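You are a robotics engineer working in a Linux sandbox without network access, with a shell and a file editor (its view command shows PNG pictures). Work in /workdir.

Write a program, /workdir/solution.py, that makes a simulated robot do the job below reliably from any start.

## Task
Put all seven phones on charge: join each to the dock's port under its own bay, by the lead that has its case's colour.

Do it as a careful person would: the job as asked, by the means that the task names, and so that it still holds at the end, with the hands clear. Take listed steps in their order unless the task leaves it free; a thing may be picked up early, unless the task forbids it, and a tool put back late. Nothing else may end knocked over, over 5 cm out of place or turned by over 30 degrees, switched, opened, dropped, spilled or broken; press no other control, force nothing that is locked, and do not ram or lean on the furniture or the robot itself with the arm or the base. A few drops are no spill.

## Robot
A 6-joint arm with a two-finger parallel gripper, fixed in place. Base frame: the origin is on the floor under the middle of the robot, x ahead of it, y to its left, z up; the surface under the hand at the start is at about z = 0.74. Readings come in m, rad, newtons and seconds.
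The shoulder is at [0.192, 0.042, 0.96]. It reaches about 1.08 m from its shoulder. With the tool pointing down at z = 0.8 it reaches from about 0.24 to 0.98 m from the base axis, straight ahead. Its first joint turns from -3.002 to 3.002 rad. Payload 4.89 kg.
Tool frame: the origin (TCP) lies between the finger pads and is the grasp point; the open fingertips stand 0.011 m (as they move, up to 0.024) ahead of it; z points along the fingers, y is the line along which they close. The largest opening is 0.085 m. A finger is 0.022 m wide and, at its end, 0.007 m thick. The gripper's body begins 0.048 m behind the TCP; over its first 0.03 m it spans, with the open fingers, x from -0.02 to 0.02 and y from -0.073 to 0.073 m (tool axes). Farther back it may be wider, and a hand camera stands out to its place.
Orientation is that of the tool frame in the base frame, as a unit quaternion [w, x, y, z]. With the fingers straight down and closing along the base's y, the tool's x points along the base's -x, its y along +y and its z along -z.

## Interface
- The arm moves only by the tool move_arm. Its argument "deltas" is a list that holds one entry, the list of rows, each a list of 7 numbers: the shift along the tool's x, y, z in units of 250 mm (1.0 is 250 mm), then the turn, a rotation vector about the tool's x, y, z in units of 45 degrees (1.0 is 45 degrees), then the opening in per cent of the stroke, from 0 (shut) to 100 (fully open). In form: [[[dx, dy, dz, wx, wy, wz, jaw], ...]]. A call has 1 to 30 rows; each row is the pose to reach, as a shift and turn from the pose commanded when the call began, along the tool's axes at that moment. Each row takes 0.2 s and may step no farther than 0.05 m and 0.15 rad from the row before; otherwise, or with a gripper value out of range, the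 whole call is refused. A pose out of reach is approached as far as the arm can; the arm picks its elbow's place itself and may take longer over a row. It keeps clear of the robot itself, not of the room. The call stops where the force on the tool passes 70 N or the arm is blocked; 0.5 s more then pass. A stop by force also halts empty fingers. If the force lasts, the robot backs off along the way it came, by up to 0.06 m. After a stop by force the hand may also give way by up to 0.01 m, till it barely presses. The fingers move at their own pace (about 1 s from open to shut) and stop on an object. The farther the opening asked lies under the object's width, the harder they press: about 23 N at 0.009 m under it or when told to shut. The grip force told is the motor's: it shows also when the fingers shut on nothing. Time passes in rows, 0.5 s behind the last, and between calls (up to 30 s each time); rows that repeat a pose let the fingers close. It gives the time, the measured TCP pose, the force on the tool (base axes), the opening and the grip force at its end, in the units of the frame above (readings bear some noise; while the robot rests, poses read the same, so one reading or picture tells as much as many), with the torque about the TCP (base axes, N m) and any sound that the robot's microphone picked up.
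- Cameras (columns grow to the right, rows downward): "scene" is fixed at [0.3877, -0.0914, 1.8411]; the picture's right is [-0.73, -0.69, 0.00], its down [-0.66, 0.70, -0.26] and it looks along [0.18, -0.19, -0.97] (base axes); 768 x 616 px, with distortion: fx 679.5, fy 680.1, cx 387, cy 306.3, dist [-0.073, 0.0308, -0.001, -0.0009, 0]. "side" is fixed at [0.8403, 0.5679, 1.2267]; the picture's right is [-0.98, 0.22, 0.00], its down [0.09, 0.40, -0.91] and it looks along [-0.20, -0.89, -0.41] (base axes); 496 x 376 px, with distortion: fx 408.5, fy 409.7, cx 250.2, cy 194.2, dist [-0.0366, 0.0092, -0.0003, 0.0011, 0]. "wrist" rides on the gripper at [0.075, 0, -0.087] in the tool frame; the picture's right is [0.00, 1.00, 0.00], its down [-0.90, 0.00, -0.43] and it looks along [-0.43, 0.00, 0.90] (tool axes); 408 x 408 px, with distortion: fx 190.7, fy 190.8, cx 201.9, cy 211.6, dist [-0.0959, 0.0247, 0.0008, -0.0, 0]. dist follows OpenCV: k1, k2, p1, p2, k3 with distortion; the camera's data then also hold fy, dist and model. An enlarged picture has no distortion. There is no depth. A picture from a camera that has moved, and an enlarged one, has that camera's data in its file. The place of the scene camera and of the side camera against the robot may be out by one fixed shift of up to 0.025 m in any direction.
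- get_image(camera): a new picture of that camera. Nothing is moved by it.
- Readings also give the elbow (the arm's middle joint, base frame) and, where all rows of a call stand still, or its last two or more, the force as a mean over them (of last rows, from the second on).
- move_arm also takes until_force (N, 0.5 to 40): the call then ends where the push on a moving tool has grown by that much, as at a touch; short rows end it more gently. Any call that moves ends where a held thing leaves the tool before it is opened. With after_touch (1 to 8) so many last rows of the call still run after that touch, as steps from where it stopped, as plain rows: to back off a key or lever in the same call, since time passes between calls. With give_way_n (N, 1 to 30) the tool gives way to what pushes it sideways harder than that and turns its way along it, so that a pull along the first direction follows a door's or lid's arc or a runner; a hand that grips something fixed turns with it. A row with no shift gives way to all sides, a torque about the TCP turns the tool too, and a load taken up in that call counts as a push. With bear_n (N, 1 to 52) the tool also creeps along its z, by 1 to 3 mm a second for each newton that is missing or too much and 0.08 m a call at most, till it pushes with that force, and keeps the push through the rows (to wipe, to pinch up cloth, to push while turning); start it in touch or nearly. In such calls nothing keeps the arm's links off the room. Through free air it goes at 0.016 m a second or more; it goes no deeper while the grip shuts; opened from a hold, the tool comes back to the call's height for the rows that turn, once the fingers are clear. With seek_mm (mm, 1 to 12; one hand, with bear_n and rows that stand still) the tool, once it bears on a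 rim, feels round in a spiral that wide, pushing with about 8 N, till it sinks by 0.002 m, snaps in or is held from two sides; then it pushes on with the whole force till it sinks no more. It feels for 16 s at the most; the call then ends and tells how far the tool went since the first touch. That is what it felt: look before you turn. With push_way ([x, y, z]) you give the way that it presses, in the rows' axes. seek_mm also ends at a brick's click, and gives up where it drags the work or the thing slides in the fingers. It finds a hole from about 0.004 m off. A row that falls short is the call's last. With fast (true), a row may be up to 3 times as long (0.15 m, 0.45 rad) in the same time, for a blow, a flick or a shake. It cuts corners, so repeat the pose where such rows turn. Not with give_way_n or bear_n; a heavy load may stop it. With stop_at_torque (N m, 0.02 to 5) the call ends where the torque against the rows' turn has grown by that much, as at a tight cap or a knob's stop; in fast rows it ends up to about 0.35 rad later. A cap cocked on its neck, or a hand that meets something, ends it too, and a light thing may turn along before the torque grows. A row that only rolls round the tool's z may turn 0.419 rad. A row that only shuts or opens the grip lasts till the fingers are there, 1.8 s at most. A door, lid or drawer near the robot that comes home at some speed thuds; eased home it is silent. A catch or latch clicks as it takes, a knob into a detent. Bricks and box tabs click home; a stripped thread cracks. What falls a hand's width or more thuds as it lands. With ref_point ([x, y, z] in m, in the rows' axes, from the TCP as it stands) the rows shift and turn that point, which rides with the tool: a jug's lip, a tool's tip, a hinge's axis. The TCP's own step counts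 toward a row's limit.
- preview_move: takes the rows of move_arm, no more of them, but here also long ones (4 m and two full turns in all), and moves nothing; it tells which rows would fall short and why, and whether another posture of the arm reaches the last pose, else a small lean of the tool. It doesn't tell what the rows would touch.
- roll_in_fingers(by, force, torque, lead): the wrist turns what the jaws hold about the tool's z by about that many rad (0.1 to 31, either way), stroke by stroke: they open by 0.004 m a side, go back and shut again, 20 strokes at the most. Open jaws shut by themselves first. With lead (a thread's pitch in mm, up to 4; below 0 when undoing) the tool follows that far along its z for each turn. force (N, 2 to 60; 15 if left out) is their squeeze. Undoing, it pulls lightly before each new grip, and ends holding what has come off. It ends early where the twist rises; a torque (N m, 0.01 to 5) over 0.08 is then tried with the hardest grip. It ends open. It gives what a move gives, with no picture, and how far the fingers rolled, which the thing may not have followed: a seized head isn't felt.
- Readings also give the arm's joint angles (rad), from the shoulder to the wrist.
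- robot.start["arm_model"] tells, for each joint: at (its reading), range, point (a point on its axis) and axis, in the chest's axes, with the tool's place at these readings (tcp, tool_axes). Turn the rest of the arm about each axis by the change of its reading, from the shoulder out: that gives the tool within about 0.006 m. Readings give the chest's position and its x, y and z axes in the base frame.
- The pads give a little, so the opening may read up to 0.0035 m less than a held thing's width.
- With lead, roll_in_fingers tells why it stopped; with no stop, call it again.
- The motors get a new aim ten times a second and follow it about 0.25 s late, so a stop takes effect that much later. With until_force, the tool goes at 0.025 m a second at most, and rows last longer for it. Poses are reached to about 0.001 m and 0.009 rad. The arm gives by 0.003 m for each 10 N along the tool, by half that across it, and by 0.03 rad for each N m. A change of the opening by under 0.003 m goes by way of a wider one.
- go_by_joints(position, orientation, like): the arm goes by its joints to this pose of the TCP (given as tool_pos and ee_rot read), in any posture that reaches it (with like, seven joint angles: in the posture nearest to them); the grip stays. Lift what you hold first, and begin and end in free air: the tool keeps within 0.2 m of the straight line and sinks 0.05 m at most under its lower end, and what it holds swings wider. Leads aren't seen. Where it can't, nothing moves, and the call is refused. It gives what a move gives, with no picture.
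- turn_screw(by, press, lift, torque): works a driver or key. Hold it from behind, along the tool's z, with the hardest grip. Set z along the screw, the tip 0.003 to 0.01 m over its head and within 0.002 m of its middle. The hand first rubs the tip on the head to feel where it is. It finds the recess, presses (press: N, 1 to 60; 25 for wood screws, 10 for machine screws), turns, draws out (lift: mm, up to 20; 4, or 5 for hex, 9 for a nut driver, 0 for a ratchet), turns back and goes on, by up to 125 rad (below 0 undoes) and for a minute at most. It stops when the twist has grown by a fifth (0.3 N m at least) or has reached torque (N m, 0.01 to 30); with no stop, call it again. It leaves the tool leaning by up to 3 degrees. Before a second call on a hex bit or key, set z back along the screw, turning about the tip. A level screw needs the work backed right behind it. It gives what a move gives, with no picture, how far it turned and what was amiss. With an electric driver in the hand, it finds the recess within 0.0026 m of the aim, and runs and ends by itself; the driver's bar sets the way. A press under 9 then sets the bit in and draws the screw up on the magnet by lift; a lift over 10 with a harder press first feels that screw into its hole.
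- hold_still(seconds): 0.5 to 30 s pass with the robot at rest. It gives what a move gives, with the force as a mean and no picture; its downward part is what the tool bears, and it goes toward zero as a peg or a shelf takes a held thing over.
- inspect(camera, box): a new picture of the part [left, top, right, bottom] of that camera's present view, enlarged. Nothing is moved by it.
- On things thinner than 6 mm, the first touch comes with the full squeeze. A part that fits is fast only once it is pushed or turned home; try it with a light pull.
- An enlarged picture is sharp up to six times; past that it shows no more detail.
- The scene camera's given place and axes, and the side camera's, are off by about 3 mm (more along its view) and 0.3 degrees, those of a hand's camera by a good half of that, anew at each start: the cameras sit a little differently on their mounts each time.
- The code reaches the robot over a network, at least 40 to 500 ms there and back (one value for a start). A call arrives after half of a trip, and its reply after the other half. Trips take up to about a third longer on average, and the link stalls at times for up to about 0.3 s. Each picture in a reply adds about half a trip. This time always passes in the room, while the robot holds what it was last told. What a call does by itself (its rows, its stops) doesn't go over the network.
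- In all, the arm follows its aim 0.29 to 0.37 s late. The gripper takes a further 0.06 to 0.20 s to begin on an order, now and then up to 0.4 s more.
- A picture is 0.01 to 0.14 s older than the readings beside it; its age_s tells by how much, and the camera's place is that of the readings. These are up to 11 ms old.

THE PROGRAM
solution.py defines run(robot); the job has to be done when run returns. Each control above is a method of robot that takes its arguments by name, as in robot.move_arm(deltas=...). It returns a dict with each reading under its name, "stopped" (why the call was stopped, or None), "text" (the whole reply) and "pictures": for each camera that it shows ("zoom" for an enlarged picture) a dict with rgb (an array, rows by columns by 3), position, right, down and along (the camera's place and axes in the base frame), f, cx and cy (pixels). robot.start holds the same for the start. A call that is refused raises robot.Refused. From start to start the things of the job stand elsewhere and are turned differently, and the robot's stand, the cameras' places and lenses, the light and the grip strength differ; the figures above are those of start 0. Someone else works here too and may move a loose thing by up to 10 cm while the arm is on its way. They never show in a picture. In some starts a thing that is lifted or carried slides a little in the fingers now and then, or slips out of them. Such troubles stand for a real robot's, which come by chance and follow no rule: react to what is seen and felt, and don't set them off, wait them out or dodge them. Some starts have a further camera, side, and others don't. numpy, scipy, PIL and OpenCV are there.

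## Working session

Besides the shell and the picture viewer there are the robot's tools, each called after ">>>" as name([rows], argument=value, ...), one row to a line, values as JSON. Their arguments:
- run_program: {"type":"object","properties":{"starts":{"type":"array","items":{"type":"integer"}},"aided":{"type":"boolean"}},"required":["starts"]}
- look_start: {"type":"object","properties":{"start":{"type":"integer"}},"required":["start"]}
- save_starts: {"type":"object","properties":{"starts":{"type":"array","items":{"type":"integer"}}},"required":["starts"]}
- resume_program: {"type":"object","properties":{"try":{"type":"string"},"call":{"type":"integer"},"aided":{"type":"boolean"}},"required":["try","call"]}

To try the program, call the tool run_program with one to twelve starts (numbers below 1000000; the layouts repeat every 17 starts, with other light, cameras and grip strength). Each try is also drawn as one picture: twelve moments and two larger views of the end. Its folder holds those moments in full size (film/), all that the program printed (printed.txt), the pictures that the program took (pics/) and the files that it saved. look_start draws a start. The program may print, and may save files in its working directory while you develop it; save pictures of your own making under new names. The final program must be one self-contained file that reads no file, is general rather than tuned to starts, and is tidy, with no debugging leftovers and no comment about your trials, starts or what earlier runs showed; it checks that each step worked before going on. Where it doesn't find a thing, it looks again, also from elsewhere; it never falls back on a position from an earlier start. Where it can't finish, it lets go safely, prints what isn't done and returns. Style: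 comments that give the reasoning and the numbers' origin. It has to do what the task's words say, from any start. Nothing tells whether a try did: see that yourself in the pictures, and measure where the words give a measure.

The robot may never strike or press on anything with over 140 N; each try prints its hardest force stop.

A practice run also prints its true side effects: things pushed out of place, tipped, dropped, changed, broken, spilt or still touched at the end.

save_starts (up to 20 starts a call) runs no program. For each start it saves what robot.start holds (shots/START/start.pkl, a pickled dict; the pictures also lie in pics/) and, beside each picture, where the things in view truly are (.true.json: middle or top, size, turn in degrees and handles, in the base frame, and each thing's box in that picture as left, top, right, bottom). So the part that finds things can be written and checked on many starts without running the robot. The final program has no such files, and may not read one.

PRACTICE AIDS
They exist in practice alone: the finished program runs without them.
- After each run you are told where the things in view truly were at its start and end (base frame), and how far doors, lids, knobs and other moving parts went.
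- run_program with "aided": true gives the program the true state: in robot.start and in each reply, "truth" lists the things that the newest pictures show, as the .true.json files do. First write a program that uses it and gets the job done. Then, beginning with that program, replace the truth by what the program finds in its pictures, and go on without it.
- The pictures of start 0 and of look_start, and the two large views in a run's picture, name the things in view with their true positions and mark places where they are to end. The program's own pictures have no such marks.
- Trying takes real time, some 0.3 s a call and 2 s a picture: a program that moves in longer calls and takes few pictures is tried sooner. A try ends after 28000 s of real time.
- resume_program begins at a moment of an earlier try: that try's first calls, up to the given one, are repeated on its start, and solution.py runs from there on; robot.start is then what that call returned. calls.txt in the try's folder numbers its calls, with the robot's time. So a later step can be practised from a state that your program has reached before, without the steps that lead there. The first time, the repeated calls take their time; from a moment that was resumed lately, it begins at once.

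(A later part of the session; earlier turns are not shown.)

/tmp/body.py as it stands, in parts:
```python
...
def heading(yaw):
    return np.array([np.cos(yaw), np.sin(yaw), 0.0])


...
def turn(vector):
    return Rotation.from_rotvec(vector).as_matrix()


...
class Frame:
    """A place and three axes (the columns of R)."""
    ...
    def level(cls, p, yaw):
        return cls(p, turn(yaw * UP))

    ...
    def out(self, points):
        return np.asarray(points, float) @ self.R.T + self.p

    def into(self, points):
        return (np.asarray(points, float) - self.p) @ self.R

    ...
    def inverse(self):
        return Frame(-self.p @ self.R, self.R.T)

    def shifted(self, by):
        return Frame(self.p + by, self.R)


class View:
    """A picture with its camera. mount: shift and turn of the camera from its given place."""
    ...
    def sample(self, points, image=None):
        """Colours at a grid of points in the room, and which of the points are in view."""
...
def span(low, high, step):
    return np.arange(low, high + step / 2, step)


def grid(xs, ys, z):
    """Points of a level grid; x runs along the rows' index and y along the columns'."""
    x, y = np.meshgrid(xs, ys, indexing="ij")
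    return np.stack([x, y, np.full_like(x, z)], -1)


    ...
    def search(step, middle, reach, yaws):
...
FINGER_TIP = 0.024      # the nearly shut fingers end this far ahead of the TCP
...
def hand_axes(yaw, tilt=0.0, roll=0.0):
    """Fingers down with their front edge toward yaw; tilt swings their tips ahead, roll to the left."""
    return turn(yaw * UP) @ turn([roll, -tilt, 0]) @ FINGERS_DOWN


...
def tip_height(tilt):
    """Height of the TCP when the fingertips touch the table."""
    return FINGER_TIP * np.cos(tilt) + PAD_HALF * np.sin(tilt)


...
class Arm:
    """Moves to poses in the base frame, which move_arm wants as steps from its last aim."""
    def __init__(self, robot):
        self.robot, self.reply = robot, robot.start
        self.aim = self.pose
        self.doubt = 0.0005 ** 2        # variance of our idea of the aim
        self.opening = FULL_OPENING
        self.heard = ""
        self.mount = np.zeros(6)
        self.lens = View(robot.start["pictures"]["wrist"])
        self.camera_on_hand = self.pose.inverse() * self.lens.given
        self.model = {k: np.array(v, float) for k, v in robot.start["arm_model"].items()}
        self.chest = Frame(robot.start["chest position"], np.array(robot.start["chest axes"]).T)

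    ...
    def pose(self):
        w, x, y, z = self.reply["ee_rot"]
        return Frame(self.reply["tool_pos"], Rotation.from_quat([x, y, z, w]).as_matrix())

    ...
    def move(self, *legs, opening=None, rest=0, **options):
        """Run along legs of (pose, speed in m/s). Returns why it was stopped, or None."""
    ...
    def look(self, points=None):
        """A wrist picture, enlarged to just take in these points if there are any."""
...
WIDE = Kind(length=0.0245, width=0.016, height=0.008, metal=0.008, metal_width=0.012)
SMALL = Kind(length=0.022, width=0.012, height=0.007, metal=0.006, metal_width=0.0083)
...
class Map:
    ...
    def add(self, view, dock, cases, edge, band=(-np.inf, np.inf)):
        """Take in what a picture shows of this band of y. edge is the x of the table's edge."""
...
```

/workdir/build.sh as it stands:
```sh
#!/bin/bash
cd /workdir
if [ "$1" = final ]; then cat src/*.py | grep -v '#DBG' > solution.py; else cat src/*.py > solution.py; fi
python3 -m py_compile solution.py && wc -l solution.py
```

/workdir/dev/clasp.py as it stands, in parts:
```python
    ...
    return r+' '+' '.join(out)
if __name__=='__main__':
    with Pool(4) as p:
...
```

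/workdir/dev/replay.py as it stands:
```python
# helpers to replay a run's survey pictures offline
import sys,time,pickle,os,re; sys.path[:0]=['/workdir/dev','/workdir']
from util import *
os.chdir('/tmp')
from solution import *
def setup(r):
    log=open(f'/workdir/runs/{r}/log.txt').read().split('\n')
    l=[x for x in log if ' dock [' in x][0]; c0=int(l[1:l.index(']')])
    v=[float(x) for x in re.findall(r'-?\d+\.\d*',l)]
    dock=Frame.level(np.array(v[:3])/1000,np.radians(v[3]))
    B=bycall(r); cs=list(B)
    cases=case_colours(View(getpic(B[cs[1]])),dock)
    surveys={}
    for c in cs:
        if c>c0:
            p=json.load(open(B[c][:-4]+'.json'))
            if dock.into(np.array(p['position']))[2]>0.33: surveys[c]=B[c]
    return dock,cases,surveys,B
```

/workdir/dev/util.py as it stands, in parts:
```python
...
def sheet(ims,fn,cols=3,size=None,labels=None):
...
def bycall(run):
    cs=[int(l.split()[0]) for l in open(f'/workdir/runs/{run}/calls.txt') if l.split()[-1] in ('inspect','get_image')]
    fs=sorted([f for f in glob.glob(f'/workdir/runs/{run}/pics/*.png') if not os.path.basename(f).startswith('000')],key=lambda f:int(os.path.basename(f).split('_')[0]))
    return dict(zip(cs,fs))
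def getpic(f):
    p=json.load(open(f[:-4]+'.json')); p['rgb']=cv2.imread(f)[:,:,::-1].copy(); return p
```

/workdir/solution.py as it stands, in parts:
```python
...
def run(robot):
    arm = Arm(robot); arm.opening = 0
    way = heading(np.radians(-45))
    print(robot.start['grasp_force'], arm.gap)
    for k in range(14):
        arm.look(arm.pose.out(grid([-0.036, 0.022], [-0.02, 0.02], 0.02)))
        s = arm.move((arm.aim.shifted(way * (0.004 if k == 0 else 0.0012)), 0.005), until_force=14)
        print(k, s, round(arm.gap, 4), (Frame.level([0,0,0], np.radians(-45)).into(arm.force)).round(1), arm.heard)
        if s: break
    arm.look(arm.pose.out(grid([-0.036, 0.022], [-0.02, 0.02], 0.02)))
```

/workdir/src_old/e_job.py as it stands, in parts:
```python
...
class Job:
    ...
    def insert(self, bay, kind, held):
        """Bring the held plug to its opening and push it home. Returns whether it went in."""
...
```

>>> resume_program(try="023_start264", call=60)

```text
start 264: the program crashed; ended at 158 s after 0 calls; force stops 0; side effects: cd green lead a is still touched; picture: runs/029_start264/film.png
truly, at the start (base frame, m): green charging lead middle [0.336, -0.389, 0.742]; green wide plug middle [0.41, -0.46, 0.744], turned -121.0 degrees; green small plug middle [0.433, -0.422, 0.743], turned -121.0 degrees; orange charging lead middle [0.696, -0.267, 0.742]; orange wide plug middle [0.717, -0.369, 0.744], turned -156.0 degrees; orange small plug middle [0.757, -0.351, 0.743], turned -156.0 degrees; purple charging lead middle [0.475, -0.369, 0.742]; purple wide plug middle [0.54, -0.449, 0.744], turned -128.0 degrees; purple small plug middle [0.567, -0.414, 0.743], turned -128.0 degrees; white charging lead middle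 [0.285, -0.491, 0.743]; white wide plug middle [0.305, -0.593, 0.744], turned -156.0 degrees; white small plug middle [0.344, -0.574, 0.743], turned -157.0 degrees; red charging lead middle [0.282, -0.46, 0.744]; red wide plug middle [0.362, -0.526, 0.744], turned -116.0 degrees; red small plug middle [0.382, -0.487, 0.743], turned -121.0 degrees; blue charging lead middle [0.09, -0.781, 0.742]
truly, at the end (base frame, m): green charging lead middle [0.522, -0.332, 0.747]; green wide plug middle [0.602, -0.413, 0.764], turned -135.0 degrees; green small plug middle [0.606, -0.357, 0.743], turned -132.0 degrees; orange charging lead middle [0.696, -0.267, 0.742]; orange wide plug middle [0.717, -0.369, 0.744], turned -156.0 degrees; orange small plug middle [0.757, -0.351, 0.743], turned -156.0 degrees; purple charging lead middle [0.179, -0.602, 0.744]; purple wide plug middle [0.229, -0.689, 0.744], turned -123.0 degrees; purple small plug middle [0.276, -0.651, 0.743], turned -136.0 degrees; white charging lead middle [0.285, -0.491, 0.743]; white wide plug middle [0.305, -0.593, 0.744], turned -156.0 degrees; white small plug middle [0.344, -0.574, 0.743], turned -157.0 degrees; red charging lead middle [0.282, -0.46, 0.744]; red wide plug middle [0.362, -0.526, 0.744], turned -116.0 degrees; red small plug middle [0.382, -0.487, 0.743], turned -121.0 degrees; blue charging lead middle [0.09, -0.781, 0.742]
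Traceback (most recent call last):
  File "solution.py", line 1484, in run
    arm = Arm(robot); arm.opening = 0
  File "solution.py", line 227, in __init__
    self.lens = View(robot.start["pictures"]["wrist"])
                     ~~~~~~~~~~~~~~~~~~~~~~~^^^^^^^^^
KeyError: 'wrist'
```

```bash
cd /workdir && python3 - <<'EOF'
import pickle
st=pickle.load(open('/workdir/shots/1/start.pkl','rb'))
open('/workdir/dev/resume_head.py','w').write('''
def patch_start(robot):
    st = dict(robot.start)
    st['pictures'] = dict(wrist=robot.get_image(camera='wrist')['pictures']['wrist'])
    st.setdefault('arm_model', %r)
    robot.start = st
''' % st['arm_model'])
EOF
cat /tmp/body.py dev/resume_head.py > solution.py; cat >> solution.py <<'EOF'
def run(robot):
    patch_start(robot)
    arm = Arm(robot); arm.opening = 0
    way = heading(np.radians(-45))
    print(robot.start['grasp_force'], arm.gap)
    for k in range(14):
        arm.look(arm.pose.out(grid([-0.036, 0.022], [-0.02, 0.02], 0.02)))
        s = arm.move((arm.aim.shifted(way * (0.004 if k == 0 else 0.0012)), 0.005), until_force=14)
        print(k, s and s[:40], round(arm.gap, 4), (Frame.level([0,0,0], np.radians(-45)).into(arm.force)).round(1), arm.heard)
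        if s: break
    arm.look(arm.pose.out(grid([-0.036, 0.022], [-0.02, 0.02], 0.02)))
EOF
```

```text
(no output)
```

>>> resume_program(try="023_start264", call=60)

```text
start 264: the program ran to its end; ended at 186 s after 30 calls; force stops 0; side effects: cd green lead a is still touched; picture: runs/030_start264/film.png
truly, at the start (base frame, m): green charging lead middle [0.336, -0.389, 0.742]; green wide plug middle [0.41, -0.46, 0.744], turned -121.0 degrees; green small plug middle [0.433, -0.422, 0.743], turned -121.0 degrees; orange charging lead middle [0.696, -0.267, 0.742]; orange wide plug middle [0.717, -0.369, 0.744], turned -156.0 degrees; orange small plug middle [0.757, -0.351, 0.743], turned -156.0 degrees; purple charging lead middle [0.475, -0.369, 0.742]; purple wide plug middle [0.54, -0.449, 0.744], turned -128.0 degrees; purple small plug middle [0.567, -0.414, 0.743], turned -128.0 degrees; white charging lead middle [0.285, -0.491, 0.743]; white wide plug middle [0.305, -0.593, 0.744], turned -156.0 degrees; white small plug middle [0.344, -0.574, 0.743], turned -157.0 degrees; red charging lead middle [0.282, -0.46, 0.744]; red wide plug middle [0.362, -0.526, 0.744], turned -116.0 degrees; red small plug middle [0.382, -0.487, 0.743], turned -121.0 degrees; blue charging lead middle [0.09, -0.781, 0.742]
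truly, at the end (base frame, m): green charging lead middle [0.533, -0.341, 0.745]; green wide plug middle [0.614, -0.424, 0.762], turned -135.0 degrees; green small plug middle [0.621, -0.358, 0.743], turned -128.0 degrees; orange charging lead middle [0.696, -0.267, 0.742]; orange wide plug middle [0.717, -0.369, 0.744], turned -156.0 degrees; orange small plug middle [0.757, -0.351, 0.743], turned -156.0 degrees; purple charging lead middle [0.179, -0.602, 0.744]; purple wide plug middle [0.229, -0.689, 0.744], turned -123.0 degrees; purple small plug middle [0.276, -0.651, 0.743], turned -136.0 degrees; white charging lead middle [0.285, -0.491, 0.743]; white wide plug middle [0.305, -0.593, 0.744], turned -156.0 degrees; white small plug middle [0.344, -0.574, 0.743], turned -157.0 degrees; red charging lead middle [0.282, -0.46, 0.744]; red wide plug middle [0.362, -0.526, 0.744], turned -116.0 degrees; red small plug middle [0.382, -0.487, 0.743], turned -121.0 degrees; blue charging lead middle [0.09, -0.781, 0.742]
35.3 0.0157
0 None 0.0157 [0.3 0.3 0.3] 
1 None 0.0157 [-0.3  0.1  0. ] 
2 None 0.0157 [0.3 0.4 0. ] 
3 None 0.0157 [-0.6  0.4 -0.3] 
4 None 0.0157 [-0.4  0.7 -0.6] 
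5 None 0.0157 [-1.3 -0.5 -0.9] 
6 None 0.0157 [-2.4 -1.3 -2.1] 
7 None 0.0157 [-4.3  0.6 -0.3] 
8 None 0.0157 [-5.5  0.1 -0.4] 
9 None 0.0157 [-6.2 -0.3 -1.3] 
10 None 0.0157 [-9.1 -0.1  2.2] 
11 None 0.0157 [-9.8  0.2  0.3] 
12 None 0.0157 [-10.7  -1.6   1.7] 
13 None 0.0157 [-10.5   1.1   1.6]
```

```bash
cd /workdir && python3 - <<'EOF'
import sys; sys.path.insert(0,'dev')
from util import *
fs=sorted(glob.glob('runs/030_start264/pics/*zoom.png'),key=lambda f:int(os.path.basename(f).split('_')[0]))[-15:]
sel=[0,4,6,8,10,12,13,14]
sheet([cv2.imread(fs[k])[:,:,::-1] for k in sel],'s',4,(400,400),sel)
EOF
grep -h "push" runs/023_start264/log.txt | head -16 | cut -c1-90
```

```text
[61]   push [ 3.21 -0.89 -0.2 ] [ 0.21  0.21 -0.8 ]  0.0
[128]   push [ 9.2   0.35 -0.69] [-11.74  -0.57  -0.8 ] snap 0.0162
[139]   push [ 7.84  0.11 -0.83] [-12.8   -3.04   0.6 ] snap 0.0127
[179]   push [ 9.08 -0.04  0.27] [-13.22   0.64   0.3 ] snap 0.0159
[190]   push [ 7.54  0.32 -0.5 ] [-13.01   0.42   1.5 ] snap 0.0124
[235]   push [ 8.81  0.07 -0.8 ] [-0.92  0.78 -0.5 ] snap 0.0162
[246]   push [ 7.46 -0.28 -1.01] [-13.29   0.14   2.3 ] snap 0.0125
[284]   push [ 9.04 -0.04 -0.39] [-13.01   0.42  -0.9 ] snap 0.0162
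[295]   push [ 8.05  0.11 -0.77] [-10.25   1.34   0.  ] snap 0.0124
[338]   push [ 9.   -0.07 -0.27] [-12.94   0.21   0.9 ] snap 0.0159
[349]   push [ 7.63 -0.   -1.12] [-9.83  1.06 -0.1 ] snap 0.0126
[376]   push [ 9.07  0.24 -0.51] [-12.8    1.34  -0.5 ] snap 0.016
[387]   push [ 7.99  0.39 -0.98] [-10.75   0.85  -0.9 ] snap 0.0124
```

View /workdir/v/s.png

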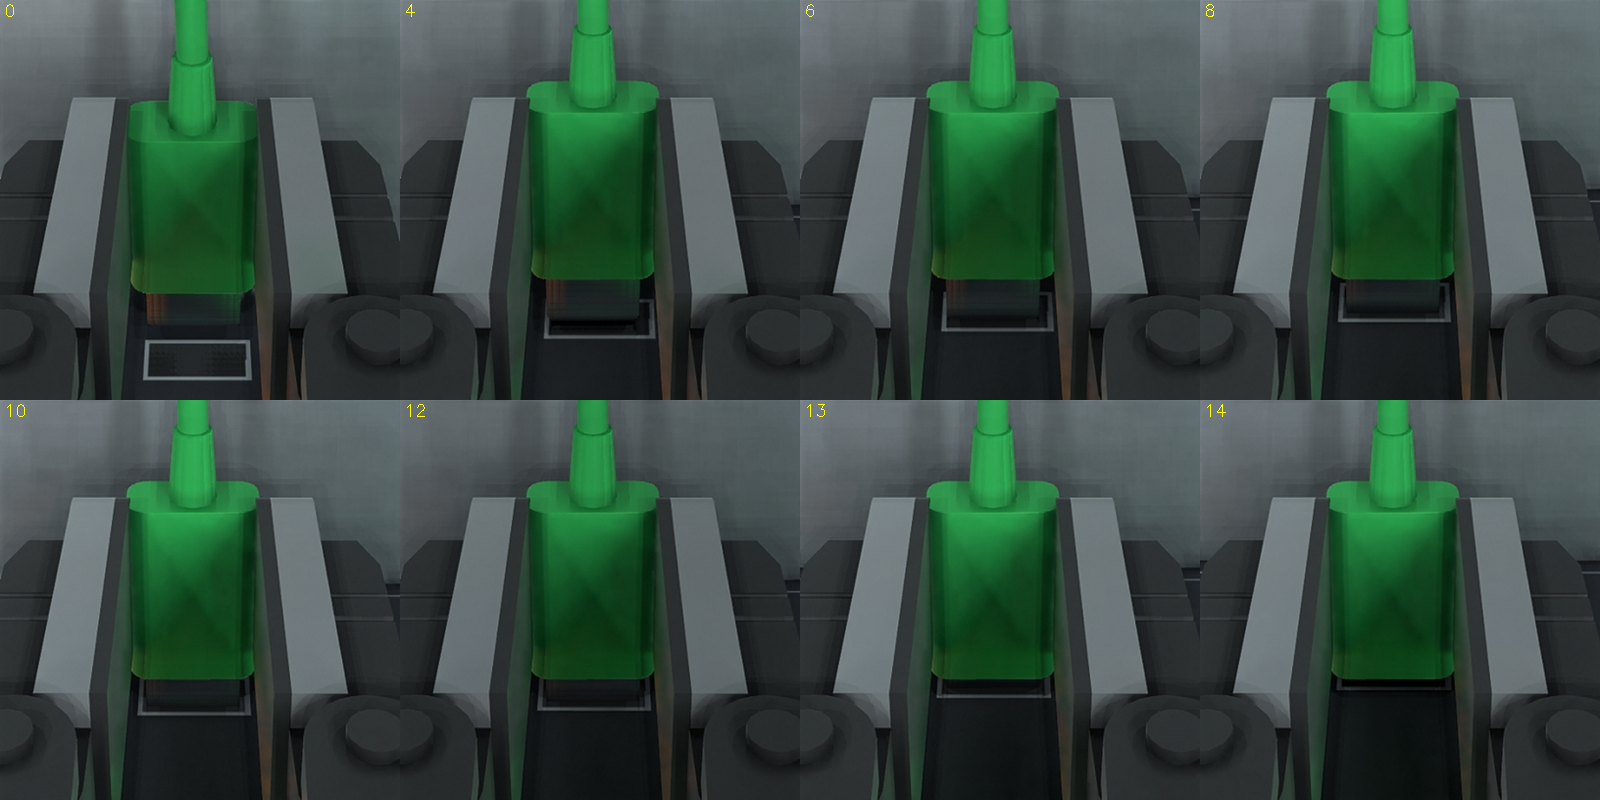

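```bash
cd /workdir && ./build.sh && python3 - <<'EOF'
import glob,re
tot=miss=0
for r in sorted(glob.glob('runs/0[12]*_start*')):
    if r[5:8] not in('016','017','018','022','023'): continue
    try: L=open(r+'/log.txt').read()
    except: continue
    if 'FINAL' not in L: continue
    sn=set(); cur=None
    for l in L.split('\n'):
        m=re.search(r'\] (UN)?PLUG (\d) (\w+)',l)
        if m: cur=(m[2],m[3])
        if m and m[1]: sn.discard(cur)
        if ' push ' in l and 'snap' in l: sn.add(cur)
    f=L.split('FINAL')[-1]
    for b,k,s,x in re.findall(r'seat (\d) (\w+) (\S+) \[ *(-?[\d.]+)',f):
        if float(s)>.55 and float(x)>-0.7:
            tot+=1
            if (b,k) not in sn: miss+=1; print(r,b,k,s,x)
print(tot,miss)
EOF
cat > dev/roll.py <<'EOF'
import sys; sys.path.insert(0,'/workdir/dev')
from replay import *
st=pickle.load(open('/workdir/shots/1/start.pkl','rb'))
class R: start=st
coh=Arm(R).camera_on_hand
def inhand(r):
    """(call, kind, tilt, view, plug frame) of the pictures taken with a plug in hand"""
    log=open(f'/workdir/runs/{r}/log.txt').read().split('\n')
    fit=[l for l in log if ' fit ' in l][-1]
    mount=np.array([float(x) for x in re.findall(r'-?\d+\.\d*',fit.split('[')[2])])/1000
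    B=bycall(r); ev=[]
    for l in log:
        m=re.match(r'\[(\d+)\] (?:UN)?PLUG (\d) (\w+)',l)
        if m: kind=WIDE if m[3]=='wide' else SMALL; bay=int(m[2])
        m=re.match(r'\[(\d+)\] +grip (\S+) (\d+)',l)
        if m and float(m[2])>.01: ev.append((int(m[1]),bay,kind,np.radians(int(m[3]))))
    for c,f in B.items():
        e=[x for x in ev if 0<c-x[0]<=4]
        if not e: continue
        p=json.load(open(f[:-4]+'.json'))
        if p['position'][2]>0.93: continue
        _,bay,kind,tilt=e[-1]
        v=View(getpic(f),mount); hand=v.given*coh.inverse()
        grip=Frame([kind.grip-FINGER_TIP*np.sin(tilt),0,tip_height(tilt)-kind.height/2],hand_axes(0,tilt))
        yield c,bay,kind,v,hand*grip.inverse()
def est(view,plug,kind,curve=False):
    half=kind.width/2-0.0025
    face=grid(span(-kind.length/2-0.004,kind.tip+0.002,0.0002),span(-half,half,0.0002),kind.height/2)
    shade=np.log(view.rgb+10)
    rolls=np.radians(span(-60,60,2))
    s=np.array([(np.diff(view.sample(plug.out(face@turn([a,0,0]).T),shade)[0].mean(1),axis=0)**2).sum() for a in rolls])
    return (rolls,s) if curve else rolls[s.argmax()]
if __name__=='__main__':
    for r in sys.argv[1:]:
        try: out=['%d:%d%s %d'%(c,b,k.name[0],round(np.degrees(est(v,p,k)))) for c,b,k,v,p in inhand(r)]
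        except Exception as e: out=[]
        if out: print(r,' | '.join(out))
EOF
python3 dev/roll.py $(ls runs | grep -E "^0(16|17|18|19|20|21|22|23)") | cut -c1-400
```

```text
1503 solution.py
runs/023_start258 3 small 0.83 -0.4
818 1
016_start8 61:0w 0 | 333:4w 0 | 369:5w 0
017_start13 166:2w 0
017_start21 196:3w 0
017_start3 110:1w 0
017_start8 78:0w 0 | 117:1w 0 | 130:1s 0 | 172:2w 0 | 216:2w 0 | 313:4s 0 | 385:6s 0
018_start40 416:6w 0
018_start41 122:1w 0
018_start43 250:4w 0
018_start44 398:6w 0
018_start52 256:4w 0
019_start47 78:0w 0
020_start104 77:0w 0
020_start121 77:0w 0
020_start19 204:2s 18 | 219:2s 16
020_start2 114:1w 0
021_start0 357:4s 32 | 372:4s 24 | 387:4s 20 | 495:4s 26
021_start11 668:1s 48 | 683:1s 38 | 698:1s 32 | 777:1s 30 | 792:1s 26 | 807:1s 28
021_start12 174:1s 26 | 189:1s 32 | 204:1s 32 | 289:1s 26 | 304:1s 30 | 319:1s 30 | 441:1s 4
021_start15 128:0w -10
021_start4 518:0w -50 | 533:0w -52 | 589:0w -50 | 604:0w -50 | 619:0w -50 | 733:0w -50 | 748:0w -50 | 763:0w -50
021_start6 591:3w 0
021_start7 245:3w 0
022_start205 345:6w 0
022_start210 76:0w 0 | 115:1w 0 | 344:6w 0
022_start211 93:0w 0 | 103:0w 0
022_start221 109:1w 0
023_start258 74:0w 0 | 112:1w 0
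023_start260 64:0w 0
023_start267 272:4s -32 | 287:4s -32 | 302:4s -34 | 369:4s -30 | 384:4s -30 | 399:4s -26 | 454:4s -32 | 469:4s -30 | 484:4s -28 | 551:4s -30 | 566:4s -28 | 588:4s -4 | 754:4s -26 | 769:4s -24 | 784:4s -26
```

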